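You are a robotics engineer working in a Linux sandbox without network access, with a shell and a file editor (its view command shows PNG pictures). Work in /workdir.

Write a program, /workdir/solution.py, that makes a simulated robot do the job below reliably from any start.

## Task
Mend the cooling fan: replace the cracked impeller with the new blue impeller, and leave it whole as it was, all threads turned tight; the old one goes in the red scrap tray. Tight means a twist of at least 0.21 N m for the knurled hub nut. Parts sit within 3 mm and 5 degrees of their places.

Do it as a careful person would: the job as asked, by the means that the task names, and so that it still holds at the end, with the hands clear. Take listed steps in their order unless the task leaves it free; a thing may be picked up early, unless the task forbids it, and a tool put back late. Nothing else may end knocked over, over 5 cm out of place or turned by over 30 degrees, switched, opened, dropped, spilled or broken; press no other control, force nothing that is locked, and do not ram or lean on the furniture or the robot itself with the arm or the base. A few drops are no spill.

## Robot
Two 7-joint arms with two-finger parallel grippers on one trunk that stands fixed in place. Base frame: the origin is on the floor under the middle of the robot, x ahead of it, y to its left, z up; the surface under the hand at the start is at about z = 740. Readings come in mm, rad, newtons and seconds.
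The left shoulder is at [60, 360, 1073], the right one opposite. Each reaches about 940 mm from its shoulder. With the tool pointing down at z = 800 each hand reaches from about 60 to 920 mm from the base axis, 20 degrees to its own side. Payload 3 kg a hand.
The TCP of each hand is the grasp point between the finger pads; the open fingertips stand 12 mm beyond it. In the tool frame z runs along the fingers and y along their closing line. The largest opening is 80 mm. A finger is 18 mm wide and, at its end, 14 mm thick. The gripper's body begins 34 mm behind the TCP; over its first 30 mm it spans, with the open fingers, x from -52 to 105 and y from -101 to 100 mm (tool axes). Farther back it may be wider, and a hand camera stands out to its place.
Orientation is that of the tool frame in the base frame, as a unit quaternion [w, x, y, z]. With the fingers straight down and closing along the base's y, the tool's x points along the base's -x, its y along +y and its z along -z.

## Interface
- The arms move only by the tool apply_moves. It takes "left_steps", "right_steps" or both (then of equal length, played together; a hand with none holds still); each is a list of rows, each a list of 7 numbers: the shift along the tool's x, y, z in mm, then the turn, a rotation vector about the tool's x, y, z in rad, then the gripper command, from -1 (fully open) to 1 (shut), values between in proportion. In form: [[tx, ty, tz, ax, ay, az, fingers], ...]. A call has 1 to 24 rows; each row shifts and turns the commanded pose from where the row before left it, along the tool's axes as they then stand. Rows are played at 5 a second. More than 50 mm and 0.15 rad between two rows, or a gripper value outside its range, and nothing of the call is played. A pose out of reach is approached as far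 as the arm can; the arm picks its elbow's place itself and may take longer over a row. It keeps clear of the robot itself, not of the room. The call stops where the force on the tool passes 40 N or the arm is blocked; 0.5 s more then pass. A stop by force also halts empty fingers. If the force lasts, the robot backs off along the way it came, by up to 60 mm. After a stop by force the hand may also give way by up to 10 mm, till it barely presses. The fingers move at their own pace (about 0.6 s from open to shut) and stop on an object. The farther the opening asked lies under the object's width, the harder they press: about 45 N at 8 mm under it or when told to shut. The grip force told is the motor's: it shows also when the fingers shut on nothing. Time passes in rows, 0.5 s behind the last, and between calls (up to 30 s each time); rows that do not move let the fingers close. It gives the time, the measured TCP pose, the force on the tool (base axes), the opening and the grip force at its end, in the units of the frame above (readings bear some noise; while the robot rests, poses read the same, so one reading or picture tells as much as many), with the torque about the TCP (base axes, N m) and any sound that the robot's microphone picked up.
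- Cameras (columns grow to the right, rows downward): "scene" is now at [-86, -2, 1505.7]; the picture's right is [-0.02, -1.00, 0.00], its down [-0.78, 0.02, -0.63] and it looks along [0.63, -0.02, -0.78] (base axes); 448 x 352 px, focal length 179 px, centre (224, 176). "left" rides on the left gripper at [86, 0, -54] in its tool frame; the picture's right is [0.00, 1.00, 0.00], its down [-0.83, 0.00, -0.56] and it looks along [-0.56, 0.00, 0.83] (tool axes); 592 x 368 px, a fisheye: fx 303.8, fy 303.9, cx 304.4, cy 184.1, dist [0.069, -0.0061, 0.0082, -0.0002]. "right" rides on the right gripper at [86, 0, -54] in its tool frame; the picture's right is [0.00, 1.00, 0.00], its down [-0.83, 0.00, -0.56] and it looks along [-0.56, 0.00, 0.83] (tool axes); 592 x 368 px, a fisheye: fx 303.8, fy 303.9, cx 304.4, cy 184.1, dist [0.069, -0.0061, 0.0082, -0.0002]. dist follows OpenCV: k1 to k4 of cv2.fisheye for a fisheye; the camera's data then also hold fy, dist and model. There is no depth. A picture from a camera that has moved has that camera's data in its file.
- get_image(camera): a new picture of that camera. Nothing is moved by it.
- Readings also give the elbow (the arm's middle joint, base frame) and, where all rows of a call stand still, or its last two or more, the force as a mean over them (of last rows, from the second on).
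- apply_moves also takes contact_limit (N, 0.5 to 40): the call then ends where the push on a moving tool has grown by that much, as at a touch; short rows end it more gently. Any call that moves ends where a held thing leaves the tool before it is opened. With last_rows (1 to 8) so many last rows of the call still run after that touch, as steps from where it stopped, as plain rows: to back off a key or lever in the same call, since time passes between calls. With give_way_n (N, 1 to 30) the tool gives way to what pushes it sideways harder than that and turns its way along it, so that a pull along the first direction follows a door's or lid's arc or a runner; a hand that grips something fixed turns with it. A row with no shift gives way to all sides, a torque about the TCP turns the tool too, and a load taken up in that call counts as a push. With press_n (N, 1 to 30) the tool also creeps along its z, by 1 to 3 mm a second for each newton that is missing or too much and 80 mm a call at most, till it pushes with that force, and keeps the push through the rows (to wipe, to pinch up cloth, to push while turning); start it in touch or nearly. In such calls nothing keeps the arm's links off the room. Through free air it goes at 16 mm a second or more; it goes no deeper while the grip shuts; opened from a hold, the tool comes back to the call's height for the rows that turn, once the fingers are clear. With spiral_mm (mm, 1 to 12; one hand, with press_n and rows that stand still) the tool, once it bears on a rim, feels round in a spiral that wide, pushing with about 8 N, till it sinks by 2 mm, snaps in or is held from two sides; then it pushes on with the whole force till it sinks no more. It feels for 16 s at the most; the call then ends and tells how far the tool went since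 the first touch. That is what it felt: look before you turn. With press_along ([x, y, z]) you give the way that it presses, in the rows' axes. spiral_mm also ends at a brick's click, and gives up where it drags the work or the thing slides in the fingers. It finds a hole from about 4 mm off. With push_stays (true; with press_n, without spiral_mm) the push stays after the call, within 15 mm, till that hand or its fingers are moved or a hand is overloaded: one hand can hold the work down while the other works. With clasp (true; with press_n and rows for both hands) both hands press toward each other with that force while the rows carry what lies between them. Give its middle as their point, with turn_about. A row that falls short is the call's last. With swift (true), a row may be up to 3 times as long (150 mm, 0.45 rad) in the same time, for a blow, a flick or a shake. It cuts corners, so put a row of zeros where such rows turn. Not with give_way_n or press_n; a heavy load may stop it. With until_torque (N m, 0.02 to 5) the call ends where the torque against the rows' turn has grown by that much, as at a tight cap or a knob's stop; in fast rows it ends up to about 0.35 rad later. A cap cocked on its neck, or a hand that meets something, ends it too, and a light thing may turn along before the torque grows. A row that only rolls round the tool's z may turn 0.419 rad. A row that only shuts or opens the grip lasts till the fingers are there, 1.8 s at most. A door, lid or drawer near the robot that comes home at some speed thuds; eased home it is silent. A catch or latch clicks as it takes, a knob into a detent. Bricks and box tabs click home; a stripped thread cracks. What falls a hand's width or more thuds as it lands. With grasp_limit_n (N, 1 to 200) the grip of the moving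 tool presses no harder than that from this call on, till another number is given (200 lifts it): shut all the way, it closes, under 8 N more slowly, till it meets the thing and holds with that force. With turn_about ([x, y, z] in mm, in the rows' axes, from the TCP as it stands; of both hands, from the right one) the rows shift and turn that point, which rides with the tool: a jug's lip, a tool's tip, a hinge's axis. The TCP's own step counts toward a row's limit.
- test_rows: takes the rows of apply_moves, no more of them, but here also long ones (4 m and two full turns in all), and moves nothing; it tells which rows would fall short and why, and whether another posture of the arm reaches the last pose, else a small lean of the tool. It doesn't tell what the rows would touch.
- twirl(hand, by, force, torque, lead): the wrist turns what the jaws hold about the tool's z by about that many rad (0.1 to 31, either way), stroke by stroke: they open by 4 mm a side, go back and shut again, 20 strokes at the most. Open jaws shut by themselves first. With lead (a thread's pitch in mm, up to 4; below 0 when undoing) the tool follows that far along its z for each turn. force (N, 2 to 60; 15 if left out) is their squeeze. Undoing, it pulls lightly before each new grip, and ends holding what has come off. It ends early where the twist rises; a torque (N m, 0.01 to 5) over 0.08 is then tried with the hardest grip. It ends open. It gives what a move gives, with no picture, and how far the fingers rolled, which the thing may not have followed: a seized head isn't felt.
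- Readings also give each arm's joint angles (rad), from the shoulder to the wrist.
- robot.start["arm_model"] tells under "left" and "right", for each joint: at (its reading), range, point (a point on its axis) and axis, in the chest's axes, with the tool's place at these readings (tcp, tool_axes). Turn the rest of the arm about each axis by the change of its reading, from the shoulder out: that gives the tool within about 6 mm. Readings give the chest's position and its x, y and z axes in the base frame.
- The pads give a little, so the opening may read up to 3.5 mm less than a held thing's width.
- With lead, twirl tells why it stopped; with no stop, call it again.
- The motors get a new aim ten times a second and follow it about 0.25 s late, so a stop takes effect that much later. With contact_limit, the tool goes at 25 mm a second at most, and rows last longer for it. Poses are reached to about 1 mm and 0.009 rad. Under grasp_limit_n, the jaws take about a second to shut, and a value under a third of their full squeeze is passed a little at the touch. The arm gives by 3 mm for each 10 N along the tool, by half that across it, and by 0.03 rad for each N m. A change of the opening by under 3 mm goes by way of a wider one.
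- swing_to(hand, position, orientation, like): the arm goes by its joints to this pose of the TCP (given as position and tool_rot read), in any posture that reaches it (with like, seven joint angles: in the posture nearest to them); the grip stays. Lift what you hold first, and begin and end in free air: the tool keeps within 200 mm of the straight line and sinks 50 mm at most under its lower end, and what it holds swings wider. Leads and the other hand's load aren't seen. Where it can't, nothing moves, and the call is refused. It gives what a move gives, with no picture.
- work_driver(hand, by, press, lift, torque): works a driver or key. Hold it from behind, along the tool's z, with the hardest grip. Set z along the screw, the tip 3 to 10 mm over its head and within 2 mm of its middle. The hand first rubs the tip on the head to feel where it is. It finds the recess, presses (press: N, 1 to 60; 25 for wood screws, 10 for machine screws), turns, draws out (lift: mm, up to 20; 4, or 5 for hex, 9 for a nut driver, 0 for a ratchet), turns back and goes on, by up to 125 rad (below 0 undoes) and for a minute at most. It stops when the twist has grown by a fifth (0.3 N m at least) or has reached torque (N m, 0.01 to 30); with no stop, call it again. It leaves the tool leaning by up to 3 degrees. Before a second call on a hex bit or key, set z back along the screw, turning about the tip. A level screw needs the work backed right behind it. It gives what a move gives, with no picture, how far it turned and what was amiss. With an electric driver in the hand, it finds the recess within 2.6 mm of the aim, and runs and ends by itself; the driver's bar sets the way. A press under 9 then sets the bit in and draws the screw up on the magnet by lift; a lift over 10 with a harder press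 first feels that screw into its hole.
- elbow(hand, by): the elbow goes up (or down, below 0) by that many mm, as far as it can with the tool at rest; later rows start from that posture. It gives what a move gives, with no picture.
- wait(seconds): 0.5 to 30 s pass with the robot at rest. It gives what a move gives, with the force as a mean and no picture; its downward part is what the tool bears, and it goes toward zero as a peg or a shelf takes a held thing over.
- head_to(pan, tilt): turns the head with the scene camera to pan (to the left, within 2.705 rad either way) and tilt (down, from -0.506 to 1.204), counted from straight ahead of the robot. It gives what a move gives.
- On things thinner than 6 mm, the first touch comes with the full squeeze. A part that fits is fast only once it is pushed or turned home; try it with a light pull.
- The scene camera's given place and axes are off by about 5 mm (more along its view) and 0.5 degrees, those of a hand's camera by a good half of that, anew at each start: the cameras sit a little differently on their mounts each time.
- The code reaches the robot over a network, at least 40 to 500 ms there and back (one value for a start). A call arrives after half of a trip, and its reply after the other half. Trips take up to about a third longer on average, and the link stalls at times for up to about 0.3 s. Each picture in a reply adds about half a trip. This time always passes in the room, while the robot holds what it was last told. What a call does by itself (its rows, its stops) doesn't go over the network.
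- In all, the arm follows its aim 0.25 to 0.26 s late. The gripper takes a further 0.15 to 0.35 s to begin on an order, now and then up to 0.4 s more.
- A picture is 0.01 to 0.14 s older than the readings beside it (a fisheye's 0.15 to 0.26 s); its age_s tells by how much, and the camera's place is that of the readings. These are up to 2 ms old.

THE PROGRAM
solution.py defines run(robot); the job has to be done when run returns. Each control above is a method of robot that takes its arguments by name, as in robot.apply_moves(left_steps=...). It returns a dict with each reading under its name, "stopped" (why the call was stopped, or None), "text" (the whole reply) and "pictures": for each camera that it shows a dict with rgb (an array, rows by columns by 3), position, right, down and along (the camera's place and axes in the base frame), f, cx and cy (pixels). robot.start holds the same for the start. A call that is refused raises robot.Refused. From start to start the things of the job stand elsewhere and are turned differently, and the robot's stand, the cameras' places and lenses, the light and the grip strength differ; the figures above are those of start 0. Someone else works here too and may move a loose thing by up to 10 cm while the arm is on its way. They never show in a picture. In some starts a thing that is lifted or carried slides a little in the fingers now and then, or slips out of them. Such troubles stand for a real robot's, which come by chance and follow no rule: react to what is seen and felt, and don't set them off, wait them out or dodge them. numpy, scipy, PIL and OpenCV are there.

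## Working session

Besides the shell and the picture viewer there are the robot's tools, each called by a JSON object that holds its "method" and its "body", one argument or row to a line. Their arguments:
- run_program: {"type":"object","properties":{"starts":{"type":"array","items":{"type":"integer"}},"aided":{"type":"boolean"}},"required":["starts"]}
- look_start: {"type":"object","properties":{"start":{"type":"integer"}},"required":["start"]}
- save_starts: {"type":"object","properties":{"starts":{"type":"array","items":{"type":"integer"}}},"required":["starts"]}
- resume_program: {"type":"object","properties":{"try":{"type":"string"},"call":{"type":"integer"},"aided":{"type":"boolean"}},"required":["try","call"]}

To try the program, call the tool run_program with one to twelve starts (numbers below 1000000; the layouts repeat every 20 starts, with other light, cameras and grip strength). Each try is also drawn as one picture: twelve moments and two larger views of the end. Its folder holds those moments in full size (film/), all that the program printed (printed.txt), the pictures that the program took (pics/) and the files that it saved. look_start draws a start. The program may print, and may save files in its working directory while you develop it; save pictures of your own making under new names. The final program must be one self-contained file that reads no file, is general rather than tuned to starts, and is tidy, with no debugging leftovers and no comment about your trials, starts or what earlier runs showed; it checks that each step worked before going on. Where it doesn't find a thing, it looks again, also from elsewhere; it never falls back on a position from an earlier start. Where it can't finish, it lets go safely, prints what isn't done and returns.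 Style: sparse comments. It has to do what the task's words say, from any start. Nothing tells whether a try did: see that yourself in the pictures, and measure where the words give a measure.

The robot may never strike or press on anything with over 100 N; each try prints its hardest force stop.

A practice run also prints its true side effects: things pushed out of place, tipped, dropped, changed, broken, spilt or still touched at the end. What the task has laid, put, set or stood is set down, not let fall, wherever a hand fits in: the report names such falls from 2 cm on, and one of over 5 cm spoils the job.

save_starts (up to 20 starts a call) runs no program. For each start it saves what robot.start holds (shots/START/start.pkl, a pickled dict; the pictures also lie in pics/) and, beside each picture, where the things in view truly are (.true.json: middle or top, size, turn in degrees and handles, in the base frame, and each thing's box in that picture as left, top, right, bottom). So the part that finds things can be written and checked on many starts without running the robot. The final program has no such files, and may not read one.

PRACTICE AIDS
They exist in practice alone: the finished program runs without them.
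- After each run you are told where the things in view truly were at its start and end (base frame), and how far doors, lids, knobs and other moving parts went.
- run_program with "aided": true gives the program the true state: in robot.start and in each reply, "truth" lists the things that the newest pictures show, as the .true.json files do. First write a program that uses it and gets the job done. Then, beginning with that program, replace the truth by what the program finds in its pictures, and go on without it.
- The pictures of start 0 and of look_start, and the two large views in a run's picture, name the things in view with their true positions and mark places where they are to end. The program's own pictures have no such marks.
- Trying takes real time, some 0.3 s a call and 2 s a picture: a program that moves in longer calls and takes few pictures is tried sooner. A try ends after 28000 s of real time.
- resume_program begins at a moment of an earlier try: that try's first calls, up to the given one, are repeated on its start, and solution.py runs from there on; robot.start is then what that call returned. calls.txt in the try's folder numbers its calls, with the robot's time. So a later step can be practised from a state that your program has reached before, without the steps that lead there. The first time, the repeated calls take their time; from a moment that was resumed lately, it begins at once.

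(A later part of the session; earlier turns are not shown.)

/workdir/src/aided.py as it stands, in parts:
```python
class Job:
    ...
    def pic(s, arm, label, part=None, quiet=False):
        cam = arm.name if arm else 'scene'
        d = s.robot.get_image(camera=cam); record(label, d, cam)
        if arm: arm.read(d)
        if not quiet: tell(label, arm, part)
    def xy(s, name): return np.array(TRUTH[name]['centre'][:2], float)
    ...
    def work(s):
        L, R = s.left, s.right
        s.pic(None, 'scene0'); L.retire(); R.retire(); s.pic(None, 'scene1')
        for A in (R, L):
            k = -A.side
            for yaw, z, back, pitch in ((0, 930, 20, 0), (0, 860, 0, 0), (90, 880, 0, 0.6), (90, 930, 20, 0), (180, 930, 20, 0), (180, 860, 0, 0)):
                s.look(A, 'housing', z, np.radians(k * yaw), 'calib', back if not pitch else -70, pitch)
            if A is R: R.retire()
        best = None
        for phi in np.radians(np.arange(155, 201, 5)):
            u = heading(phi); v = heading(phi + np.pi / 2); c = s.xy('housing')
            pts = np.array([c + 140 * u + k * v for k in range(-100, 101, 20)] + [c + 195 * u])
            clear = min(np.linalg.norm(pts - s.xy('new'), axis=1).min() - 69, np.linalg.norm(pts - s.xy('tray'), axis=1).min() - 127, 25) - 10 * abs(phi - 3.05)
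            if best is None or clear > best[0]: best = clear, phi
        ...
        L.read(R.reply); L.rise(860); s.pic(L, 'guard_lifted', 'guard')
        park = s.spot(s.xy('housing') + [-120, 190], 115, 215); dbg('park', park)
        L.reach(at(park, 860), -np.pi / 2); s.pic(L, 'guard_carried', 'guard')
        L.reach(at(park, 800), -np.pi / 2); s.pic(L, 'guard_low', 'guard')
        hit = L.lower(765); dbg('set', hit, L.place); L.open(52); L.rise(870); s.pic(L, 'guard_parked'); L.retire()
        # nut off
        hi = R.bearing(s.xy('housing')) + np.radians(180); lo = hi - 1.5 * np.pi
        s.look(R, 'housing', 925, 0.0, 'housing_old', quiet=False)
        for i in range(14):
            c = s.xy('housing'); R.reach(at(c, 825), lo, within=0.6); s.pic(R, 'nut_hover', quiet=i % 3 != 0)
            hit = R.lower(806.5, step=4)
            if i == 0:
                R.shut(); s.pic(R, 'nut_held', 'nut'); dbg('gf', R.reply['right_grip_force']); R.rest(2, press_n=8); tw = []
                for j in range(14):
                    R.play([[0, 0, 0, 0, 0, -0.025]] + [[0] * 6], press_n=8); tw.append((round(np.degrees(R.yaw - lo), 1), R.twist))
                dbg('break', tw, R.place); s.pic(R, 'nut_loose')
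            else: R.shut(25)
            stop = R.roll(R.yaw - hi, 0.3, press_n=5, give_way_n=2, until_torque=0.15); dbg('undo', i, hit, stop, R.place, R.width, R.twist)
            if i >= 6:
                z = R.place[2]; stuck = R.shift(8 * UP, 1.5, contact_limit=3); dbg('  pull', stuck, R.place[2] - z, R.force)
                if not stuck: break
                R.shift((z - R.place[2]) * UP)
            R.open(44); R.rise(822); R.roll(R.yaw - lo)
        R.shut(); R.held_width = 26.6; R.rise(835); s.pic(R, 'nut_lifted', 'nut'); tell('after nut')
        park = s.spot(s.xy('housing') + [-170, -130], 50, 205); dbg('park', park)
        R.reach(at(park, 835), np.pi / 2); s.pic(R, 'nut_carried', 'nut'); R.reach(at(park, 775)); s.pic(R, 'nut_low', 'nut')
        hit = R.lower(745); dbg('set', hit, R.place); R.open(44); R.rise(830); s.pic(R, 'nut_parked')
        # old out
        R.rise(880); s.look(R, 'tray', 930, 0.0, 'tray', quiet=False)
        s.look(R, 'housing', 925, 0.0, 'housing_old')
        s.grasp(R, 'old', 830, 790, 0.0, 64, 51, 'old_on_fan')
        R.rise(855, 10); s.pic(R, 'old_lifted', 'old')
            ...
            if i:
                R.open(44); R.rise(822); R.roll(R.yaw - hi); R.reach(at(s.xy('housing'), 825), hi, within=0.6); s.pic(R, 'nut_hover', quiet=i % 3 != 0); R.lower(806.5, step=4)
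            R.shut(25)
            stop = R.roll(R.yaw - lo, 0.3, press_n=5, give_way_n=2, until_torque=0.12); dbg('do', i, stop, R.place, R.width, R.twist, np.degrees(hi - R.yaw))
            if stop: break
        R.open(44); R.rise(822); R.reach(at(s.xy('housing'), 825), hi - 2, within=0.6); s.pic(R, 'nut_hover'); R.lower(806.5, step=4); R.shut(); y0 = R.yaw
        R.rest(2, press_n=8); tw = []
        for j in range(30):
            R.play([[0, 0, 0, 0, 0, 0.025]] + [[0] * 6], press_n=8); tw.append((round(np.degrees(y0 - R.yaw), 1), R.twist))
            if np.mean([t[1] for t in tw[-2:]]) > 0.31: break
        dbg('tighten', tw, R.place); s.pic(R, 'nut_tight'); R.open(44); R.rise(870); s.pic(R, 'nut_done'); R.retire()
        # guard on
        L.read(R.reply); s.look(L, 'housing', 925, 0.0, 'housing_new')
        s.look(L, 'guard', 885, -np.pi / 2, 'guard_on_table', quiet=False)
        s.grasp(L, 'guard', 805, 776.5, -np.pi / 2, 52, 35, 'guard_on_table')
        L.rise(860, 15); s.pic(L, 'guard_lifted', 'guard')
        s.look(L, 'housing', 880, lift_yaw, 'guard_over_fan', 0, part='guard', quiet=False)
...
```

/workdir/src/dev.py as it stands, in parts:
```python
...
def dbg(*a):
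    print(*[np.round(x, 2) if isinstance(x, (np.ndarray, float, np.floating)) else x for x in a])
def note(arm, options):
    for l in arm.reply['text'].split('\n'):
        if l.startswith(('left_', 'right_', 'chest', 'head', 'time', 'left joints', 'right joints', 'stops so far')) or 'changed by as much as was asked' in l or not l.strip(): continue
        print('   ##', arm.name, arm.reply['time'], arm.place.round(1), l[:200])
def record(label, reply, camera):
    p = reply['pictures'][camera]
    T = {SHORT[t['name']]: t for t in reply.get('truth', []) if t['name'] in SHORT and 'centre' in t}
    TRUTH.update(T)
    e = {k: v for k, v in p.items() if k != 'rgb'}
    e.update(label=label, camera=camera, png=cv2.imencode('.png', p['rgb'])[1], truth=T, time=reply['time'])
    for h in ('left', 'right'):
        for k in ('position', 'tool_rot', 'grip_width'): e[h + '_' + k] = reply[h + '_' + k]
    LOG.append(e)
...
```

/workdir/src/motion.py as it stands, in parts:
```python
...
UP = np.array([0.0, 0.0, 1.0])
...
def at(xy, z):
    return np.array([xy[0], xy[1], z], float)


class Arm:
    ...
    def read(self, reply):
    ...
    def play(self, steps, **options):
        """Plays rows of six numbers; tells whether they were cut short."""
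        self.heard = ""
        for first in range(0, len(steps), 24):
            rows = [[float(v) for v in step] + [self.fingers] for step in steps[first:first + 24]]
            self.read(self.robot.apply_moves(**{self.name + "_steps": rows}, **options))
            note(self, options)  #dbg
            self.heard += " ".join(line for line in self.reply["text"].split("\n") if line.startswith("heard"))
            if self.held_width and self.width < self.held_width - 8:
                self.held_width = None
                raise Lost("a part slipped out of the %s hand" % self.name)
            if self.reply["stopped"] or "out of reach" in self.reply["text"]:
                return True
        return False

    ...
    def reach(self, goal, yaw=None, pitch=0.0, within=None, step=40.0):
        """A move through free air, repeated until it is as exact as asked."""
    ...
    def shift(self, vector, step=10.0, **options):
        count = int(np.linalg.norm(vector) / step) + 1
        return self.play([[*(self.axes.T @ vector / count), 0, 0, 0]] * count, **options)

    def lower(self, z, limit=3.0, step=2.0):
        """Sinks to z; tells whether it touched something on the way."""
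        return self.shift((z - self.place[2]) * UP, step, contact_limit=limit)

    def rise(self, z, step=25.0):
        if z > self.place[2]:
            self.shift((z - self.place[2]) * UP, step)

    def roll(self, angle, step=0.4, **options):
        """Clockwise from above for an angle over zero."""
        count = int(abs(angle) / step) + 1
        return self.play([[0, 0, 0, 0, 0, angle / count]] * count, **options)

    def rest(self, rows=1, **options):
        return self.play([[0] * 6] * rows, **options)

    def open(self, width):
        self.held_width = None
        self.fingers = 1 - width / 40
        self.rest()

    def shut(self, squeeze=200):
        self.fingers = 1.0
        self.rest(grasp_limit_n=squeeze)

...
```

{"method": "run_program", "body": {
  "starts": [3],
  "aided": true
}}

```text
start 3: the program crashed; ended at 0 s after 1 calls; force stops 0; side effects: none; picture: runs/020_start3/film.png
truly, at the start (base frame, mm): fan housing middle [615.0, -60.0, 770.0], turned -78.0 degrees; blue impeller middle [659.0, 188.0, 756.0], turned 98.0 degrees; knurled hub nut middle [615.0, -60.0, 795.0], turned -78.0 degrees; finger guard middle [615.0, -60.0, 808.0], turned -78.0 degrees; cracked impeller middle [615.0, -60.0, 772.0], turned -78.0 degrees; red scrap tray top [609.0, -312.0, 744.0], turned -103.0 degrees; red scrap tray middle [609.0, -312.0, 754.0], turned -103.0 degrees; leaflet middle [909.0, 58.0, 873.0], turned -91.0 degrees
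truly, at the end (base frame, mm): fan housing middle [615.0, -60.0, 770.0], turned -78.0 degrees; blue impeller middle [659.0, 188.0, 756.0], turned 98.0 degrees; knurled hub nut middle [615.0, -60.0, 795.0], turned -78.0 degrees; finger guard middle [615.0, -60.0, 808.0], turned -78.0 degrees; cracked impeller middle [615.0, -60.0, 772.0], turned -78.0 degrees; red scrap tray top [609.0, -312.0, 744.0], turned -103.0 degrees; red scrap tray middle [609.0, -312.0, 754.0], turned -103.0 degrees; leaflet middle [909.0, 58.0, 873.0], turned -91.0 degrees
Traceback (most recent call last):
  File "solution.py", line 303, in run
    try: Job(robot).work()
         ~~~~~~~~~~~~~~~^^
  File "solution.py", line 193, in work
    s.pic(None, 'scene0'); L.retire(); R.retire(); s.pic(None, 'scene1')
    ~~~~~^^^^^^^^^^^^^^^^
  File "solution.py", line 164, in pic
    d = s.robot.get_image(camera=cam); record(label, d, cam)
                                       ~~~~~~^^^^^^^^^^^^^^^
  File "solution.py", line 147, in record
    e.update(label=label, camera=camera, png=cv2.imencode('.png', p['rgb'])[1], truth=T, time=reply['time'])
                                                                                              ~~~~~^^^^^^^^
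KeyError: 'time'
```

```bash
cd /workdir/src && python3 - <<'E'
s=open('dev.py').read()
s=s.replace("def note(arm, options):\n","LAST = {}\ndef note(arm, options):\n    LAST.update(arm.reply)\n")
s=s.replace("time=reply['time'])","time=LAST.get('time', 0))").replace("e[h + '_' + k] = reply[h + '_' + k]","e[h + '_' + k] = LAST.get(h + '_' + k)")
open('dev.py','w').write(s)
s=open('aided.py').read()
s=s.replace("        if arm: arm.read(d)\n","")
open('aided.py','w').write(s)
E
cat motion.py dev.py aided.py > ../solution.py
```

```text
(no output)
```

{"method": "run_program", "body": {
  "starts": [3],
  "aided": true
}}

```text
start 3: the program ran to its end; ended at 45 s after 31 calls; force stops 0; side effects: none; picture: runs/021_start3/film.png
truly, at the start (base frame, mm): fan housing middle [615.0, -60.0, 770.0], turned -78.0 degrees; blue impeller middle [659.0, 188.0, 756.0], turned 98.0 degrees; knurled hub nut middle [615.0, -60.0, 795.0], turned -78.0 degrees; finger guard middle [615.0, -60.0, 808.0], turned -78.0 degrees; cracked impeller middle [615.0, -60.0, 772.0], turned -78.0 degrees; red scrap tray top [609.0, -312.0, 744.0], turned -103.0 degrees; red scrap tray middle [609.0, -312.0, 754.0], turned -103.0 degrees; leaflet middle [909.0, 58.0, 873.0], turned -91.0 degrees
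truly, at the end (base frame, mm): fan housing middle [615.0, -60.0, 770.0], turned -78.0 degrees; blue impeller middle [659.0, 188.0, 756.0], turned 98.0 degrees; knurled hub nut middle [615.0, -60.0, 795.0], turned -78.0 degrees; finger guard middle [615.0, -60.0, 808.0], turned -78.0 degrees; cracked impeller middle [615.0, -60.0, 772.0], turned -78.0 degrees; red scrap tray top [609.0, -312.0, 744.0], turned -103.0 degrees; red scrap tray middle [609.0, -312.0, 754.0], turned -103.0 degrees; leaflet middle [909.0, 58.0, 873.0], turned -91.0 degrees
[0] scene0: housing [615, -60, 770] -78 t0; new [659, 188, 756] 98 t0; nut [615, -60, 795] -78 t0; guard [615, -60, 808] -78 t0; old [615, -60, 772] -78 t0; tray [609, -312, 754] -103 t0
[5] scene1: housing [615, -60, 770] -78 t0; new [659, 188, 756] 98 t0; nut [615, -60, 795] -78 t0; guard [615, -60, 808] -78 t0; old [615, -60, 772] -78 t0; tray [609, -312, 754] -103 t0
   ## left 38.6 [ 615.4 -105.2  873.6] left hand out of reach, approached as far as the arm can: row 9 (row 9: the arm is stretched; short by 3.0 mm and 0.052 rad)
   ## left 39.7 [ 615.  -105.4  873.5] left hand out of reach, approached as far as the arm can: row 1 (row 1: the arm is stretched; short by 5.0 mm and 0.105 rad)
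   ## left 40.8 [ 613.7 -105.9  874.4] left hand out of reach, approached as far as the arm can: row 1 (row 1: the arm is stretched; short by 5.0 mm and 0.087 rad)
   ## left 41.9 [ 613.3 -105.4  874.7] left hand out of reach, approached as far as the arm can: row 1 (row 1: the arm is stretched; short by 5.0 mm and 0.087 rad)
   ## left 43.0 [ 611.8 -105.9  874.8] left hand out of reach, approached as far as the arm can: row 1 (row 1: the arm is stretched; short by 7.0 mm and 0.105 rad)
TROUBLE the left hand can't get to [ 615. -130.  880.]
[43] trouble: housing [615, -60, 770] -78 t0; new [659, 188, 756] 98 t0; nut [615, -60, 795] -78 t0; guard [615, -60, 808] -78 t0; old [615, -60, 772] -78 t0; tray [609, -312, 754] -103 t0
```

```bash
cd /workdir/src && sed -i 's/((0, 930, 20, 0), (0, 860, 0, 0), (90, 880, 0, 0.6), (90, 930, 20, 0), (180, 930, 20, 0), (180, 860, 0, 0))/((0, 930, 20, 0), (0, 860, 0, 0), (90, 860, 0, 0), (90, 930, 20, 0), (180, 930, 20, 0), (180, 860, 0, 0))/' aided.py && cat motion.py dev.py aided.py > ../solution.py
```

```text
(no output)
```

{"method": "run_program", "body": {
  "starts": [3],
  "aided": true
}}

```text
start 3: the program ran to its end; ended at 386 s after 234 calls; force stops 0; side effects: none; picture: runs/022_start3/film.png
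truly, at the start (base frame, mm): fan housing middle [615.0, -60.0, 770.0], turned -78.0 degrees; blue impeller middle [659.0, 188.0, 756.0], turned 98.0 degrees; knurled hub nut middle [615.0, -60.0, 795.0], turned -78.0 degrees; finger guard middle [615.0, -60.0, 808.0], turned -78.0 degrees; cracked impeller middle [615.0, -60.0, 772.0], turned -78.0 degrees; red scrap tray top [609.0, -312.0, 744.0], turned -103.0 degrees; red scrap tray middle [609.0, -312.0, 754.0], turned -103.0 degrees; leaflet middle [909.0, 58.0, 873.0], turned -91.0 degrees
truly, at the end (base frame, mm): fan housing middle [612.0, -61.0, 770.0], turned -76.0 degrees; blue impeller middle [659.0, 188.0, 756.0], turned 98.0 degrees; knurled hub nut middle [612.0, -61.0, 802.0], turned 103.0 degrees; finger guard middle [480.0, 131.0, 758.0], turned 16.0 degrees; cracked impeller middle [612.0, -61.0, 772.0], turned -77.0 degrees; red scrap tray top [609.0, -312.0, 744.0], turned -103.0 degrees; red scrap tray middle [609.0, -312.0, 754.0], turned -103.0 degrees; leaflet middle [909.0, 58.0, 873.0], turned -91.0 degrees
loat64(3.0), -0.04), (np.float64(4.4), -0.05), (np.float64(5.3), -0.01), (np.float64(7.2), 0.0), (np.float64(8.3), -0.04), (np.float64(9.7), -0.01), (np.float64(11.1), 0.01), (np.float64(12.6), -0.01), (np.float64(14.1), 0.0), (np.float64(15.7), -0.06), (np.float64(17.2), -0.02), (np.float64(18.6), -0.02), (np.float64(20.0), -0.01)] [615.7 -59.6 806.6]
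[139] nut_loose: housing [616, -60, 770] -78 t0; new [659, 188, 756] 98 t0; nut [616, -60, 795] -58 t0; guard [480, 131, 758] 16 t0; old [616, -60, 772] -78 t0; tray [609, -312, 754] -103 t0
undo 0 False False [615.1 -60.  807.5] 26.4 0.04
undo 1 False False [614.9 -60.1 806.9] 26.7 0.04
undo 2 False False [614.  -59.9 807.4] 26.7 0.0
[182] nut_hover: housing [614, -60, 770] -77 t0; new [659, 188, 756] 98 t0; nut [614, -60, 798] 13 t0; guard [480, 131, 758] 16 t0; old [614, -60, 772] -77 t0; tray [609, -312, 754] -103 t0
undo 3 False False [613.6 -60.2 807.3] 26.6 0.01
undo 4 False False [613.3 -60.5 807.1] 26.6 -0.01
undo 5 False False [613.1 -59.8 807.1] 26.5 0.0
[230] nut_hover: housing [613, -60, 770] -77 t0; new [659, 188, 756] 98 t0; nut [613, -60, 801] 103 t0; guard [480, 131, 758] 16 t0; old [613, -60, 772] -77 t0; tray [609, -312, 754] -103 t0
undo 6 False False [612.5 -60.2 807.4] 26.9 -0.05
  pull True 0.0 [-0.1  0.4  0.3]
undo 7 False False [612.5 -59.8 806.3] 26.8 -0.01
  pull True 0.1 [-1.5 -0.4  0.3]
undo 8 False False [613.6 -59.6 806.7] 26.9 -0.02
  pull True 0.0 [ 0.1 -0.5 -0.4]
[288] nut_hover: housing [614, -60, 770] -77 t0; new [659, 188, 756] 98 t0; nut [614, -60, 802] -167 t0; guard [480, 131, 758] 16 t0; old [614, -60, 772] -77 t0; tray [609, -312, 754] -103 t0
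undo 9 False False [612.  -60.6 806.8] 26.8 -0.01
  pull True 0.0 [0.7 0.3 0.2]
undo 10 False False [614.1 -59.1 806. ] 26.7 0.01
  pull True 0.0 [ 0.6 -0.2 -0.3]
undo 11 False False [611.8 -61.  806.7] 26.7 0.02
  pull True 0.1 [-0.1 -0.3  0.5]
[346] nut_hover: housing [612, -61, 770] -77 t0; new [659, 188, 756] 98 t0; nut [612, -61, 802] -76 t0; guard [480, 131, 758] 16 t0; old [612, -61, 772] -77 t0; tray [609, -312, 754] -103 t0
undo 12 False False [613.5 -60.1 806.1] 26.6 -0.02
  pull True 0.0 [ 0.2 -1.  -0.2]
undo 13 False False [611.9 -60.9 806.2] 26.6 -0.01
  pull True 0.0 [ 0.6 -0.1  0.2]
TROUBLE a part slipped out of the right hand
[384] trouble: housing [612, -61, 770] -76 t0; new [659, 188, 756] 98 t0; nut [612, -61, 802] 103 t0; guard [480, 131, 758] 16 t0; old [612, -61, 772] -77 t0; tray [609, -312, 754] -103 t0
```

```bash
cd /workdir; cut -c1-260 runs/022_start3/printed.txt
```

```text
[0] scene0: housing [615, -60, 770] -78 t0; new [659, 188, 756] 98 t0; nut [615, -60, 795] -78 t0; guard [615, -60, 808] -78 t0; old [615, -60, 772] -78 t0; tray [609, -312, 754] -103 t0
[5] scene1: housing [615, -60, 770] -78 t0; new [659, 188, 756] 98 t0; nut [615, -60, 795] -78 t0; guard [615, -60, 808] -78 t0; old [615, -60, 772] -78 t0; tray [609, -312, 754] -103 t0
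phi 175.0 24.96
[53] guard_on_fan_held: INHAND guard [ 0.2  0.4 16.7] yaw 107 tilt 0 w 35.2
  hit False [614.9 -60.6 824.7] 45.0
holder False [510.9 -51.2 759.9] [-0.159, 0.817, 0.822, 2.285, -2.227, 1.065, -0.695]
holder True [521.  -51.5 757.2] 94.34
  pull [615.4 -60.2 824.5] [ 0.5 -1.6 -3.1] [520.9 -51.5 757.2] [ 0.6 -0.6  0. ]
  pull [615.1 -59.8 824.5] [ 1.4 -1.4 -7.6] [520.8 -51.4 757.3] [-0.2  0.2  0.4]
   ## left 74.1 [616.  -60.3 829.4] heard: pop
  pull [616.  -60.3 829.4] [ 0.2 -0.4 -0.1] [521.  -51.5 757.2] [-0.1 -0.6  0.4]
[74] guard_popped: INHAND guard [ 0.  -0.4 17.4] yaw 107 tilt 0 w 35.2
[74] popped: housing [616, -60, 770] -78 t0; new [659, 188, 756] 98 t0; nut [616, -60, 795] -78 t0; guard [616, -60, 812] -78 t0; old [616, -60, 772] -78 t0; tray [609, -312, 754] -103 t0
[88] guard_lifted: INHAND guard [-0.2  0.4 16.1] yaw 107 tilt 0 w 35.2
park [480. 130.]
[92] guard_carried: INHAND guard [ 0.6 -0.3 16.7] yaw 106 tilt 0 w 35.2
[94] guard_low: INHAND guard [ 0.6  0.6 17.4] yaw 106 tilt 0 w 35.2
set True [480.5 130.7 775.5]
[101] guard_parked: housing [616, -60, 770] -78 t0; new [659, 188, 756] 98 t0; nut [616, -60, 795] -78 t0; guard [480, 131, 758] 16 t0; old [616, -60, 772] -78 t0; tray [609, -312, 754] -103 t0
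[109] housing_old: housing [616, -60, 770] -78 t0; new [659, 188, 756] 98 t0; nut [616, -60, 795] -78 t0; guard [480, 131, 758] 16 t0; old [616, -60, 772] -78 t0; tray [609, -312, 754] -103 t0
[116] nut_hover: housing [616, -60, 770] -78 t0; new [659, 188, 756] 98 t0; nut [616, -60, 795] -78 t0; guard [480, 131, 758] 16 t0; old [616, -60, 772] -78 t0; tray [609, -312, 754] -103 t0
[120] nut_held: INHAND nut [-0.5  0.4 11.6] yaw -16 tilt 0 w 26.4
gf 45.1
break [(np.float64(1.1), -0.07), (np.float64(3.0), -0.04), (np.float64(4.4), -0.05), (np.float64(5.3), -0.01), (np.float64(7.2), 0.0), (np.float64(8.3), -0.04), (np.float64(9.7), -0.01), (np.float64(11.1), 0.01), (np.float64(12.6), -0.01), (np.float64(14.1), 0
[139] nut_loose: housing [616, -60, 770] -78 t0; new [659, 188, 756] 98 t0; nut [616, -60, 795] -58 t0; guard [480, 131, 758] 16 t0; old [616, -60, 772] -78 t0; tray [609, -312, 754] -103 t0
undo 0 False False [615.1 -60.  807.5] 26.4 0.04
undo 1 False False [614.9 -60.1 806.9] 26.7 0.04
undo 2 False False [614.  -59.9 807.4] 26.7 0.0
[182] nut_hover: housing [614, -60, 770] -77 t0; new [659, 188, 756] 98 t0; nut [614, -60, 798] 13 t0; guard [480, 131, 758] 16 t0; old [614, -60, 772] -77 t0; tray [609, -312, 754] -103 t0
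undo 3 False False [613.6 -60.2 807.3] 26.6 0.01
undo 4 False False [613.3 -60.5 807.1] 26.6 -0.01
undo 5 False False [613.1 -59.8 807.1] 26.5 0.0
[230] nut_hover: housing [613, -60, 770] -77 t0; new [659, 188, 756] 98 t0; nut [613, -60, 801] 103 t0; guard [480, 131, 758] 16 t0; old [613, -60, 772] -77 t0; tray [609, -312, 754] -103 t0
undo 6 False False [612.5 -60.2 807.4] 26.9 -0.05
  pull True 0.0 [-0.1  0.4  0.3]
undo 7 False False [612.5 -59.8 806.3] 26.8 -0.01
  pull True 0.1 [-1.5 -0.4  0.3]
undo 8 False False [613.6 -59.6 806.7] 26.9 -0.02
  pull True 0.0 [ 0.1 -0.5 -0.4]
[288] nut_hover: housing [614, -60, 770] -77 t0; new [659, 188, 756] 98 t0; nut [614, -60, 802] -167 t0; guard [480, 131, 758] 16 t0; old [614, -60, 772] -77 t0; tray [609, -312, 754] -103 t0
undo 9 False False [612.  -60.6 806.8] 26.8 -0.01
  pull True 0.0 [0.7 0.3 0.2]
undo 10 False False [614.1 -59.1 806. ] 26.7 0.01
  pull True 0.0 [ 0.6 -0.2 -0.3]
undo 11 False False [611.8 -61.  806.7] 26.7 0.02
  pull True 0.1 [-0.1 -0.3  0.5]
[346] nut_hover: housing [612, -61, 770] -77 t0; new [659, 188, 756] 98 t0; nut [612, -61, 802] -76 t0; guard [480, 131, 758] 16 t0; old [612, -61, 772] -77 t0; tray [609, -312, 754] -103 t0
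undo 12 False False [613.5 -60.1 806.1] 26.6 -0.02
  pull True 0.0 [ 0.2 -1.  -0.2]
undo 13 False False [611.9 -60.9 806.2] 26.6 -0.01
  pull True 0.0 [ 0.6 -0.1  0.2]
TROUBLE a part slipped out of the right hand
[384] trouble: housing [612, -61, 770] -76 t0; new [659, 188, 756] 98 t0; nut [612, -61, 802] 103 t0; guard [480, 131, 758] 16 t0; old [612, -61, 772] -77 t0; tray [609, -312, 754] -103 t0
```

```bash
cd /workdir/src && python3 - <<'E'
s=open('motion.py').read()
s=s.replace('''            rows = [[float(v) for v in step] + [self.fingers] for step in steps[first:first + 24]]
''','''            rows = [[float(v) for v in step] + [self.fingers] for step in steps[first:first + 24]]
''')
open('motion.py','w').write(s)
s=open('aided.py').read()
a=s.index("        for i in range(14):\n            c = s.xy('housing'); R.reach(at(c, 825), lo")
b=s.index("        R.shut(); R.held_width = 26.6")
s=s[:a]+'''        R.reach(at(s.xy('housing'), 825), lo, within=0.6); s.pic(R, 'nut_hover'); R.lower(806.5, step=4)
        for i in range(14):
            if i:
                R.fingers = -0.1; R.play([[0] * 6] + [[0, 0, 0, 0, 0, (R.yaw - lo) / 12]] * 12); e = R.place - at(s.xy('housing'), 806.5)
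                if i % 2 == 0: s.pic(R, 'nut_around', quiet=i % 4 != 0)
                R.reach(at(s.xy('housing'), 806.5), within=0.7)
            else: e = 0
            R.fingers = 1; stop = R.play([[0] * 6] + [[0, 0, 0, 0, 0, (R.yaw - hi) / 12]] * 12, press_n=5, give_way_n=2, grasp_limit_n=25); dbg('undo', i, e, stop, R.place, R.width, R.twist, R.force)
            if i >= 6:
                R.rest(); z = R.place[2]; f = R.force; stuck = R.shift(8 * UP, 1.5, contact_limit=4); dbg('  pull', stuck, R.place[2] - z, f, R.force)
                if not stuck: break
'''+s[b:]
a=s.index("        for i in range(14):\n            if i:\n                R.open(44); R.rise(822); R.roll(R.yaw - hi)")
b=s.index("        R.rest(2, press_n=8); tw = []\n        for j in range(30)")
s=s[:a]+'''        for i in range(14):
            if i:
                R.fingers = -0.1; R.play([[0] * 6] + [[0, 0, 0, 0, 0, (R.yaw - hi) / 12]] * 12); e = R.place - at(s.xy('housing'), 806.5)
                if i % 2 == 0: s.pic(R, 'nut_around', quiet=i % 4 != 0)
                R.reach(at(s.xy('housing'), 806.5), within=0.7)
            else: e = 0
            R.fingers = 1; stop = R.play([[0] * 6] + [[0, 0, 0, 0, 0, (R.yaw - lo) / 14]] * 14, press_n=5, give_way_n=2, grasp_limit_n=25, until_torque=0.12); dbg('do', i, e, stop, R.place, R.width, R.twist, np.degrees(hi - R.yaw))
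            if stop: break
        R.open(44); s.pic(R, 'nut_around'); R.reach(at(s.xy('housing'), 806.5), hi - 2, within=0.6); R.shut(); y0 = R.yaw
'''+s[b:]
s=s.replace("tw.append((round(np.degrees(y0 - R.yaw), 1), R.twist))","tw.append((float(round(np.degrees(y0 - R.yaw), 1)), R.twist))")
open('aided.py','w').write(s)
E
cat motion.py dev.py aided.py > ../solution.py
```

```text
(no output)
```

{"method": "run_program", "body": {
  "starts": [3,13,14],
  "aided": true
}}

```text
start 3: the program ran to its end; ended at 559 s after 297 calls; force stops 0; side effects: none; picture: runs/023_start3/film.png
truly, at the start (base frame, mm): fan housing middle [615.0, -60.0, 770.0], turned -78.0 degrees; blue impeller middle [659.0, 188.0, 756.0], turned 98.0 degrees; knurled hub nut middle [615.0, -60.0, 795.0], turned -78.0 degrees; finger guard middle [615.0, -60.0, 808.0], turned -78.0 degrees; cracked impeller middle [615.0, -60.0, 772.0], turned -78.0 degrees; red scrap tray top [609.0, -312.0, 744.0], turned -103.0 degrees; red scrap tray middle [609.0, -312.0, 754.0], turned -103.0 degrees; leaflet middle [909.0, 58.0, 873.0], turned -91.0 degrees
truly, at the end (base frame, mm): fan housing middle [613.0, -58.0, 770.0], turned -75.0 degrees; blue impeller middle [613.0, -58.0, 772.0], turned 99.0 degrees; knurled hub nut middle [613.0, -58.0, 795.0], turned -97.0 degrees; finger guard middle [613.0, -58.0, 808.0], turned -78.0 degrees; cracked impeller middle [610.0, -312.0, 760.0], turned -76.0 degrees; red scrap tray top [609.0, -312.0, 744.0], turned -103.0 degrees; red scrap tray middle [609.0, -312.0, 754.0], turned -103.0 degrees
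3 -3.9] False [613.5 -59.1 805.8] 26.6 -0.02 270.02
do 7 [-0.7  0.5 -3.2] False [613.6 -59.3 804.6] 26.6 0.08 270.27
[466] nut_around: housing [613, -59, 770] -77 t0; new [613, -59, 772] 97 t0; nut [613, -59, 795] -77 t0; guard [481, 129, 758] 17 t0; old [610, -312, 760] -76 t0; tray [609, -312, 754] -103 t0
   ## right 472.4 [612.4 -58.6 806.4] stopped in row 3 (right hand): the torque grew by the amount asked; the commanded pose is now the measured one
do 8 [-0.3 -0.4 -5.1] True [612.4 -58.6 806.4] 27.0 0.13 6.96
[474] nut_around: housing [613, -58, 770] -75 t0; new [613, -59, 772] 99 t0; nut [613, -58, 795] -84 t0; guard [481, 129, 758] 17 t0; old [610, -312, 760] -76 t0; tray [609, -312, 754] -103 t0
tighten [(0.8, 0.16), (2.3, 0.11), (3.7, 0.1), (5.0, 0.21), (6.5, 0.16), (7.9, 0.13), (9.3, 0.09), (10.9, 0.12), (12.3, -0.01), (14.0, -0.07), (15.3, 0.07), (16.5, 0.08), (17.8, 0.12), (19.3, 0.12), (20.6, 0.2), (22.2, 0.17), (23.4, 0.22), (24.7, 0.31), (26.4, 0.32)] [613.3 -57.5 805.2]
[504] nut_tight: housing [613, -58, 770] -75 t0; new [613, -59, 772] 99 t0; nut [613, -58, 795] -96 t0; guard [481, 129, 758] 17 t0; old [610, -312, 760] -76 t0; tray [609, -312, 754] -103 t0
[508] nut_done: housing [613, -58, 770] -75 t0; new [613, -59, 772] 99 t0; nut [613, -58, 795] -96 t0; guard [481, 129, 758] 17 t0; old [610, -312, 760] -76 t0; tray [609, -312, 754] -103 t0
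[521] guard_on_table: housing [613, -58, 770] -75 t0; new [613, -59, 772] 99 t0; nut [613, -58, 795] -96 t0; guard [481, 129, 758] 17 t0; old [610, -312, 760] -76 t0; tray [609, -312, 754] -103 t0
[530] guard_on_table_held: INHAND guard [-0.6 -0.1 17.9] yaw 107 tilt 0 w 34.7
  hit False [481.1 129.6 776.9] 44.7
[532] guard_lifted: INHAND guard [-1.4  0.  18.8] yaw 107 tilt 0 w 34.7
[536] guard_over_fan: INHAND guard [-1.1  0.  18.6] yaw 107 tilt 0 w 34.7
[542] guard_above_fan: INHAND guard [-0.4  0.5 18.8] yaw 107 tilt 0 w 34.7
   ## left 546.0 [613.5 -58.2 826.2] heard: snap
guard down True [613.5 -58.2 826.2] heard: snap
[546] guard_seated: INHAND guard [-0.4 -0.2 18.2] yaw 107 tilt 0 w 34.7
  pull True 0.0 [-1.2  0.  -1.9]
[552] final: housing [613, -58, 770] -75 t0; new [613, -58, 772] 99 t0; nut [613, -58, 795] -97 t0; guard [613, -58, 808] -78 t0; old [610, -312, 760] -76 t0; tray [609, -312, 754] -103 t0
[559] scene3: housing [613, -58, 770] -75 t0; new [613, -58, 772] 99 t0; nut [613, -58, 795] -97 t0; guard [613, -58, 808] -78 t0; old [610, -312, 760] -76 t0; tray [609, -312, 754] -103 t0

start 13: the program ran to its end; ended at 207 s after 122 calls; force stops 0; side effects: none; picture: runs/023_start13/film.png
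truly, at the start (base frame, mm): fan housing middle [612.0, -16.0, 770.0], turned -73.0 degrees; blue impeller middle [400.0, 93.0, 756.0], turned -13.0 degrees; knurled hub nut middle [612.0, -16.0, 795.0], turned -73.0 degrees; finger guard middle [612.0, -16.0, 808.0], turned -73.0 degrees; cracked impeller middle [612.0, -16.0, 772.0], turned -73.0 degrees; red scrap tray top [605.0, -283.0, 744.0], turned -65.0 degrees; red scrap tray middle [605.0, -283.0, 754.0], turned -65.0 degrees; leaflet middle [864.0, 5.0, 873.0], turned -93.0 degrees
truly, at the end (base frame, mm): fan housing middle [607.0, -17.0, 770.0], turned -71.0 degrees; blue impeller middle [400.0, 93.0, 756.0], turned -13.0 degrees; knurled hub nut middle [604.0, -64.0, 775.0], turned 127.0 degrees; finger guard middle [539.0, 219.0, 758.0], turned 26.0 degrees; cracked impeller middle [607.0, -16.0, 772.0], turned -71.0 degrees; red scrap tray top [605.0, -283.0, 744.0], turned -65.0 degrees; leaflet middle [864.0, 5.0, 873.0], turned -93.0 degrees; red scrap tray middle [605.0, -283.0, 754.0], turned -65.0 degrees
4] yaw 116 tilt 0 w 34.8
set True [539.1 219.6 779.5]
[90] guard_parked: housing [612, -16, 770] -73 t0; new [400, 93, 756] -13 t0; nut [612, -16, 795] -73 t0; guard [539, 219, 758] 26 t0; old [612, -16, 772] -73 t0; tray [605, -283, 754] -65 t0
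[98] housing_old: housing [612, -16, 770] -73 t0; new [400, 93, 756] -13 t0; nut [612, -16, 795] -73 t0; guard [539, 219, 758] 26 t0; old [612, -16, 772] -73 t0; tray [605, -283, 754] -65 t0
[101] nut_hover: housing [612, -16, 770] -73 t0; new [400, 93, 756] -13 t0; nut [612, -16, 795] -73 t0; guard [539, 219, 758] 26 t0; old [612, -16, 772] -73 t0; tray [605, -283, 754] -65 t0
undo 0 0 False [611.7 -16.  807. ] 26.8 0.01 [-2.6 -0.8  4.6]
undo 1 [-0.4 -0.8 -2.2] False [610.8 -16.5 807.6] 26.7 0.07 [-1.   0.6  3.7]
undo 2 [-0.7 -0.8 -1.1] False [610.3 -17.2 807. ] 26.9 0.01 [-1.9 -1.7  4.7]
undo 3 [-0.6 -0.1 -1.7] False [610.4 -16.7 807.5] 26.8 0.02 [-1.5  0.5  5.1]
[146] nut_around: housing [610, -17, 770] -72 t0; new [400, 93, 756] -13 t0; nut [610, -17, 799] -72 t0; guard [539, 219, 758] 26 t0; old [610, -17, 772] -72 t0; tray [605, -283, 754] -65 t0
undo 4 [-0.8 -0.2 -1.2] False [609.4 -17.  807. ] 26.7 -0.02 [-0.9 -0.9  3.7]
undo 5 [-0.2 -1.2 -1.6] False [609.1 -16.4 806.7] 26.9 0.01 [-1.8 -1.   3.8]
undo 6 [-1.3 -0.3 -2.2] False [608.1 -15.3 807.2] 26.7 0.04 [0.1 1.9 3.7]
  pull True 0.3 [0.51 1.21 4.48] [ 0.  -0.3  1.1]
undo 7 [-0.1 -0.7  1.5] False [607.7 -15.9 806.6] 27.0 0.01 [0.6 2.2 3.9]
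  pull True 0.1 [-0.48  0.97  3.76] [-0.6 -0.4  0.6]
[192] nut_around: housing [607, -17, 770] -71 t0; new [400, 93, 756] -13 t0; nut [607, -17, 802] -73 t0; guard [539, 219, 758] 26 t0; old [608, -16, 772] -71 t0; tray [605, -283, 754] -65 t0
undo 8 [-0.9 -0.8  0. ] False [607.2 -16.6 806.6] 26.7 0.02 [-1.   1.7  5.6]
  pull False 5.5 [-0.64  0.18  6.03] [ 0.   0.  -0.7]
[205] nut_lifted: INHAND nut [-26.1  30.6  47.4] yaw -67 tilt 157 w 27.2
[205] after nut: housing [607, -17, 770] -71 t0; new [400, 93, 756] -13 t0; nut [601, -58, 787] 145 t157; guard [539, 219, 758] 26 t0; old [608, -17, 773] -71 t2; tray [605, -283, 754] -65 t0
park [ 440. -150.]
   ## right 206.4 [606.  -17.4 834.7] stopped in row 2 (right hand): the held thing left the tool; the commanded pose is now the measured one
TROUBLE a part slipped out of the right hand
[206] trouble: housing [607, -17, 770] -71 t0; new [400, 93, 756] -13 t0; nut [604, -64, 775] 127 t122; guard [539, 219, 758] 26 t0; old [607, -16, 772] -71 t0; tray [605, -283, 754] -65 t0

start 14: the program ran to its end; ended at 31 s after 27 calls; force stops 0; side effects: none; picture: runs/023_start14/film.png
truly, at the start (base frame, mm): fan housing middle [747.0, -117.0, 770.0], turned -74.0 degrees; blue impeller middle [763.0, 113.0, 756.0], turned -180.0 degrees; knurled hub nut middle [747.0, -117.0, 795.0], turned -74.0 degrees; finger guard middle [747.0, -117.0, 808.0], turned -74.0 degrees; cracked impeller middle [748.0, -117.0, 772.0], turned -74.0 degrees; red scrap tray top [610.0, -348.0, 744.0], turned -86.0 degrees; red scrap tray middle [610.0, -348.0, 754.0], turned -86.0 degrees
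truly, at the end (base frame, mm): fan housing middle [747.0, -117.0, 770.0], turned -74.0 degrees; blue impeller middle [763.0, 113.0, 756.0], turned -180.0 degrees; knurled hub nut middle [747.0, -117.0, 795.0], turned -74.0 degrees; finger guard middle [747.0, -117.0, 808.0], turned -74.0 degrees; cracked impeller middle [748.0, -117.0, 772.0], turned -74.0 degrees; red scrap tray top [610.0, -348.0, 744.0], turned -86.0 degrees; red scrap tray middle [610.0, -348.0, 754.0], turned -86.0 degrees; leaflet middle [1008.0, -101.0, 873.0], turned -88.0 degrees
[0] scene0: housing [747, -117, 770] -74 t0; new [763, 113, 756] -180 t0; nut [747, -117, 795] -74 t0; guard [747, -117, 808] -74 t0; old [748, -117, 772] -74 t0; tray [610, -348, 754] -86 t0
[3] scene1: housing [747, -117, 770] -74 t0; new [763, 113, 756] -180 t0; nut [747, -117, 795] -74 t0; guard [747, -117, 808] -74 t0; old [748, -117, 772] -74 t0; tray [610, -348, 754] -86 t0
   ## left 27.4 [ 720.  -100.7  925.2] left hand out of reach, approached as far as the arm can: row 16 (row 16: the arm is stretched; short by 15.0 mm and 0.0 rad)
   ## left 28.1 [ 719.8 -100.8  925.4] left hand out of reach, approached as far as the arm can: row 1 (row 1: the arm is stretched; short by 19.0 mm and 0.0 rad)
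   ## left 28.9 [ 719.5 -101.5  925.4] left hand out of reach, approached as far as the arm can: row 1 (row 1: the arm is stretched; short by 18.0 mm and 0.0 rad)
   ## left 29.6 [ 719.6 -101.5  925.4] left hand out of reach, approached as far as the arm can: row 1 (row 1: the arm is stretched; short by 17.0 mm and 0.0 rad)
   ## left 30.3 [ 718.2 -102.4  926.6] left hand out of reach, approached as far as the arm can: row 1 (row 1: the arm is stretched; short by 18.0 mm and 0.0 rad)
TROUBLE the left hand can't get to [ 727. -117.  930.]
[30] trouble: housing [747, -117, 770] -74 t0; new [763, 113, 756] -180 t0; nut [747, -117, 795] -74 t0; guard [747, -117, 808] -74 t0; old [748, -117, 772] -74 t0; tray [610, -348, 754] -86 t0
```

```bash
cd /workdir; ls runs | tail -3
```

```text
023_start13
023_start14
023_start3
```

```bash
cd /workdir; cut -c1-200 runs/023_start3/printed.txt | grep -v "^\[.*housing \[" ; echo; cut -c1-200 runs/023_start13/printed.txt | head -24; ls -la --time-style=full-iso runs/023*/printed.txt
```

```text
phi 175.0 24.96
[54] guard_on_fan_held: INHAND guard [ 0.1 -0.  16.8] yaw 107 tilt 0 w 35.2
  hit False [614.9 -60.  824.8] 45.0
holder False [510.3 -51.1 759.9] [-0.157, 0.812, 0.819, 2.286, -2.224, 1.056, -0.696]
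holder True [520.5 -51.6 756.9] 94.77
  pull [615.2 -59.9 824.8] [ 0.9  0.4 -3.7] [520.4 -51.7 756.9] [ 0.   0.2 -0.2]
  pull [614.9 -59.7 824.7] [-0.8  0.1 -7.9] [520.3 -51.6 756.9] [ 0.  -0.2  0.6]
   ## left 75.3 [615.5 -59.9 829. ] heard: pop
  pull [615.5 -59.9 829. ] [-0.6  0.  -1. ] [520.5 -51.7 757. ] [1.6 0.3 0. ]
[75] guard_popped: INHAND guard [ 0.5  0.1 17. ] yaw 107 tilt 0 w 35.2
[89] guard_lifted: INHAND guard [ 0.  -0.1 17.4] yaw 107 tilt 0 w 35.2
park [480. 130.]
[93] guard_carried: INHAND guard [ 0.1 -0.4 16.5] yaw 107 tilt 0 w 35.2
[95] guard_low: INHAND guard [ 0.5 -0.1 17.1] yaw 107 tilt 0 w 35.2
set True [480.5 128.7 775.6]
undo 0 0 False [614.1 -59.9 806.9] 26.5 0.02 [-0.9  1.3  5.9]
undo 1 [-0.9 -1.1 -1.6] False [613.1 -60.4 806.4] 26.6 0.05 [-1.7 -1.5  5.4]
undo 2 [-1.4 -0.9 -1.3] False [613.7 -59.8 807.2] 26.6 0.01 [-2.   0.8  5. ]
undo 3 [-1.   0.2 -1.2] False [613.  -59.6 807.5] 26.6 0.02 [ 0.4 -0.3  4.6]
undo 4 [-0.8 -0.7 -0.9] False [613.3 -60.  806.7] 26.8 0.07 [-1.5 -1.6  4.6]
undo 5 [-1.   0.5 -2.4] False [612.6 -60.3 807.8] 26.7 -0.01 [-1.5 -1.5  4.2]
undo 6 [-1.8 -0.9 -2.6] False [612.5 -58.9 809.2] 26.6 0.01 [-1.2  1.   3.6]
  pull True -0.1 [-0.78  0.48  3.88] [-0.9 -0.1  0.3]
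undo 7 [-1.2  0.2  2.1] False [611.8 -60.  807.9] 26.7 0.02 [-1.3 -0.5  3.8]
  pull True 0.0 [-2.19 -1.45  4.47] [-1.5 -1.   1.1]
undo 8 [-1.7 -1.1  1.2] False [611.9 -60.  805.8] 26.8 0.06 [ 0.5 -0.6  2.6]
  pull False 5.1 [-0.6   0.48  4.2 ] [-0.4  1.  -0.5]
[226] nut_lifted: INHAND nut [ 0.8 -0.5  3.1] yaw -15 tilt 0 w 26.4
park [ 440. -190.]
[231] nut_carried: INHAND nut [0.6 0.  3.2] yaw -15 tilt 0 w 26.4
[232] nut_low: INHAND nut [0.8 0.4 4. ] yaw -15 tilt 0 w 26.4
set True [ 439.7 -189.   752.3]
[258] old_on_fan_held: INHAND old [-0.9  0.3 17.9] yaw -76 tilt 0 w 50.8
  hit False [611.1 -60.4 789.9] 45.5
[261] old_lifted: INHAND old [-0.5 -0.2 18.4] yaw -76 tilt 0 w 50.8
[264] old_over_tray: INHAND old [-0.5  0.3 18.1] yaw -76 tilt 0 w 50.8
[266] old_low: INHAND old [-0.5 -0.1 17.7] yaw -76 tilt 0 w 50.8
set True [ 609.5 -311.5  777.8]
[298] new_on_table_held: INHAND new [ 0.2 -0.2 16.9] yaw 98 tilt 0 w 50.8
  hit False [659.3 187.2 772.9] 44.5
[300] new_lifted: INHAND new [ 0.1  0.4 16.9] yaw 98 tilt 0 w 50.8
[303] new_over_fan: INHAND new [ 0.6 -0.3 16.8] yaw 97 tilt 1 w 50.8
[308] new_above_shaft: INHAND new [-0.6 -0.2 16.8] yaw 97 tilt 0 w 50.8
insert True [611.9 -59.5 789.1]
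[316] new_seated: INHAND new [-0.1 -0.5 17.1] yaw 98 tilt 0 w 50.8
[337] nut_on_table_held: INHAND nut [-0.2  0.4  7.1] yaw 75 tilt 0 w 26.6
  hit False [ 439.8 -190.4  754.1] 44.4
[339] nut_lifted: INHAND nut [ 0.2 -0.   6.7] yaw 75 tilt 0 w 26.6
[347] nut_over_fan: INHAND nut [-0.1  0.5  7.2] yaw 75 tilt 1 w 26.6
[353] nut_above_shaft: INHAND nut [-0.   0.2  6.4] yaw 76 tilt 0 w 26.6
nut touch True [612.1 -59.2 811.7]
[356] nut_on_shaft: INHAND nut [-0.  -0.2  6.7] yaw 76 tilt 0 w 26.6
   ## right 374.2 [614.9 -61.5 809.9] the right tool went since the first touch: [2.1, -2.3, 0.0]
spiral [614.9 -61.5 809.9]
do 0 0 False [614.9 -61.1 808.7] 26.8 -0.03 270.53
do 1 [ 2.9 -2.3  0.1] False [614.2 -60.8 805.2] 26.9 -0.01 270.37
do 2 [ 2.5 -0.5 -3. ] False [613.2 -59.2 804.6] 26.7 -0.05 270.22
do 3 [-1.   0.  -4.6] False [613.3 -59.1 806.1] 26.7 0.0 270.22
do 4 [ 0.1 -1.1 -2.9] False [613.6 -59.4 806. ] 26.8 0.02 269.86
do 5 [-0.2 -0.5 -2.9] False [613.5 -59.  805.4] 26.5 -0.06 270.12
do 6 [-0.4 -0.3 -3.9] False [613.5 -59.1 805.8] 26.6 -0.02 270.02
do 7 [-0.7  0.5 -3.2] False [613.6 -59.3 804.6] 26.6 0.08 270.27
   ## right 472.4 [612.4 -58.6 806.4] stopped in row 3 (right hand): the torque grew by the amount asked; the commanded pose is now the measured one
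do 8 [-0.3 -0.4 -5.1] True [612.4 -58.6 806.4] 27.0 0.13 6.96
tighten [(0.8, 0.16), (2.3, 0.11), (3.7, 0.1), (5.0, 0.21), (6.5, 0.16), (7.9, 0.13), (9.3, 0.09), (10.9, 0.12), (12.3, -0.01), (14.0, -0.07), (15.3, 0.07), (16.5, 0.08), (17.8, 0.12), (19.3, 0.12), (
[530] guard_on_table_held: INHAND guard [-0.6 -0.1 17.9] yaw 107 tilt 0 w 34.7
  hit False [481.1 129.6 776.9] 44.7
[532] guard_lifted: INHAND guard [-1.4  0.  18.8] yaw 107 tilt 0 w 34.7
[536] guard_over_fan: INHAND guard [-1.1  0.  18.6] yaw 107 tilt 0 w 34.7
[542] guard_above_fan: INHAND guard [-0.4  0.5 18.8] yaw 107 tilt 0 w 34.7
   ## left 546.0 [613.5 -58.2 826.2] heard: snap
guard down True [613.5 -58.2 826.2] heard: snap
[546] guard_seated: INHAND guard [-0.4 -0.2 18.2] yaw 107 tilt 0 w 34.7
  pull True 0.0 [-1.2  0.  -1.9]

[0] scene0: housing [612, -16, 770] -73 t0; new [400, 93, 756] -13 t0; nut [612, -16, 795] -73 t0; guard [612, -16, 808] -73 t0; old [612, -16, 772] -73 t0; tray [605, -283, 754] -65 t0
[4] scene1: housing [612, -16, 770] -73 t0; new [400, 93, 756] -13 t0; nut [612, -16, 795] -73 t0; guard [612, -16, 808] -73 t0; old [612, -16, 772] -73 t0; tray [605, -283, 754] -65 t0
phi 175.0 12.25
[48] guard_on_fan_held: INHAND guard [-0.  -0.4 16.3] yaw 112 tilt 0 w 35.2
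  hit False [612.  -16.4 824.3] 35.8
holder False [507.8  -8.4 759.8] [0.056, 0.782, 0.707, 2.192, -2.11, 1.011, -0.679]
holder True [518.2  -7.4 756.8] 94.23
  pull [612.3 -16.1 824.3] [ 1.5 -0.5 -2.9] [517.8  -7.2 756.3] [-1.   0.9  0.7]
  pull [612.2 -16.  824.4] [ 0.5 -0.4 -8.4] [517.8  -7.2 756.3] [-1.6  0.9  1. ]
   ## left 66.2 [612.5 -16.3 828.9] heard: pop
  pull [612.5 -16.3 828.9] [-0.2  0.  -1.3] [517.9  -7.5 756.4] [ 0.1 -0.6  0.4]
[66] guard_popped: INHAND guard [-0.5 -0.3 16.9] yaw 112 tilt 0 w 35.2
[66] popped: housing [612, -16, 770] -73 t0; new [400, 93, 756] -13 t0; nut [612, -16, 795] -73 t0; guard [612, -16, 812] -73 t0; old [612, -16, 772] -73 t0; tray [605, -283, 754] -65 t0
[79] guard_lifted: INHAND guard [-0.5  0.5 17. ] yaw 112 tilt 0 w 35.2
park [540. 220.]
[83] guard_carried: INHAND guard [-0.4 -0.  20.4] yaw 115 tilt 0 w 34.8
[84] guard_low: INHAND guard [-0.2 -0.2 21.4] yaw 116 tilt 0 w 34.8
set True [539.1 219.6 779.5]
[90] guard_parked: housing [612, -16, 770] -73 t0; new [400, 93, 756] -13 t0; nut [612, -16, 795] -73 t0; guard [539, 219, 758] 26 t0; old [612, -16, 772] -73 t0; tray [605, -283, 754] -65 t0
[98] housing_old: housing [612, -16, 770] -73 t0; new [400, 93, 756] -13 t0; nut [612, -16, 795] -73 t0; guard [539, 219, 758] 26 t0; old [612, -16, 772] -73 t0; tray [605, -283, 754] -65 t0
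[101] nut_hover: housing [612, -16, 770] -73 t0; new [400, 93, 756] -13 t0; nut [612, -16, 795] -73 t0; guard [539, 219, 758] 26 t0; old [612, -16, 772] -73 t0; tray [605, -283, 754] -65 t0
undo 0 0 False [611.7 -16.  807. ] 26.8 0.01 [-2.6 -0.8  4.6]
undo 1 [-0.4 -0.8 -2.2] False [610.8 -16.5 807.6] 26.7 0.07 [-1.   0.6  3.7]
undo 2 [-0.7 -0.8 -1.1] False [610.3 -17.2 807. ] 26.9 0.01 [-1.9 -1.7  4.7]
-rw-r--r-- 1 agent agent 3874 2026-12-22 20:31:31.429608276 +0000 runs/023_start13/printed.txt
-rw-r--r-- 1 agent agent 1450 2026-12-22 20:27:45.073618442 +0000 runs/023_start14/printed.txt
-rw-r--r-- 1 agent agent 9417 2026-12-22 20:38:16.633590079 +0000 runs/023_start3/printed.txt
```

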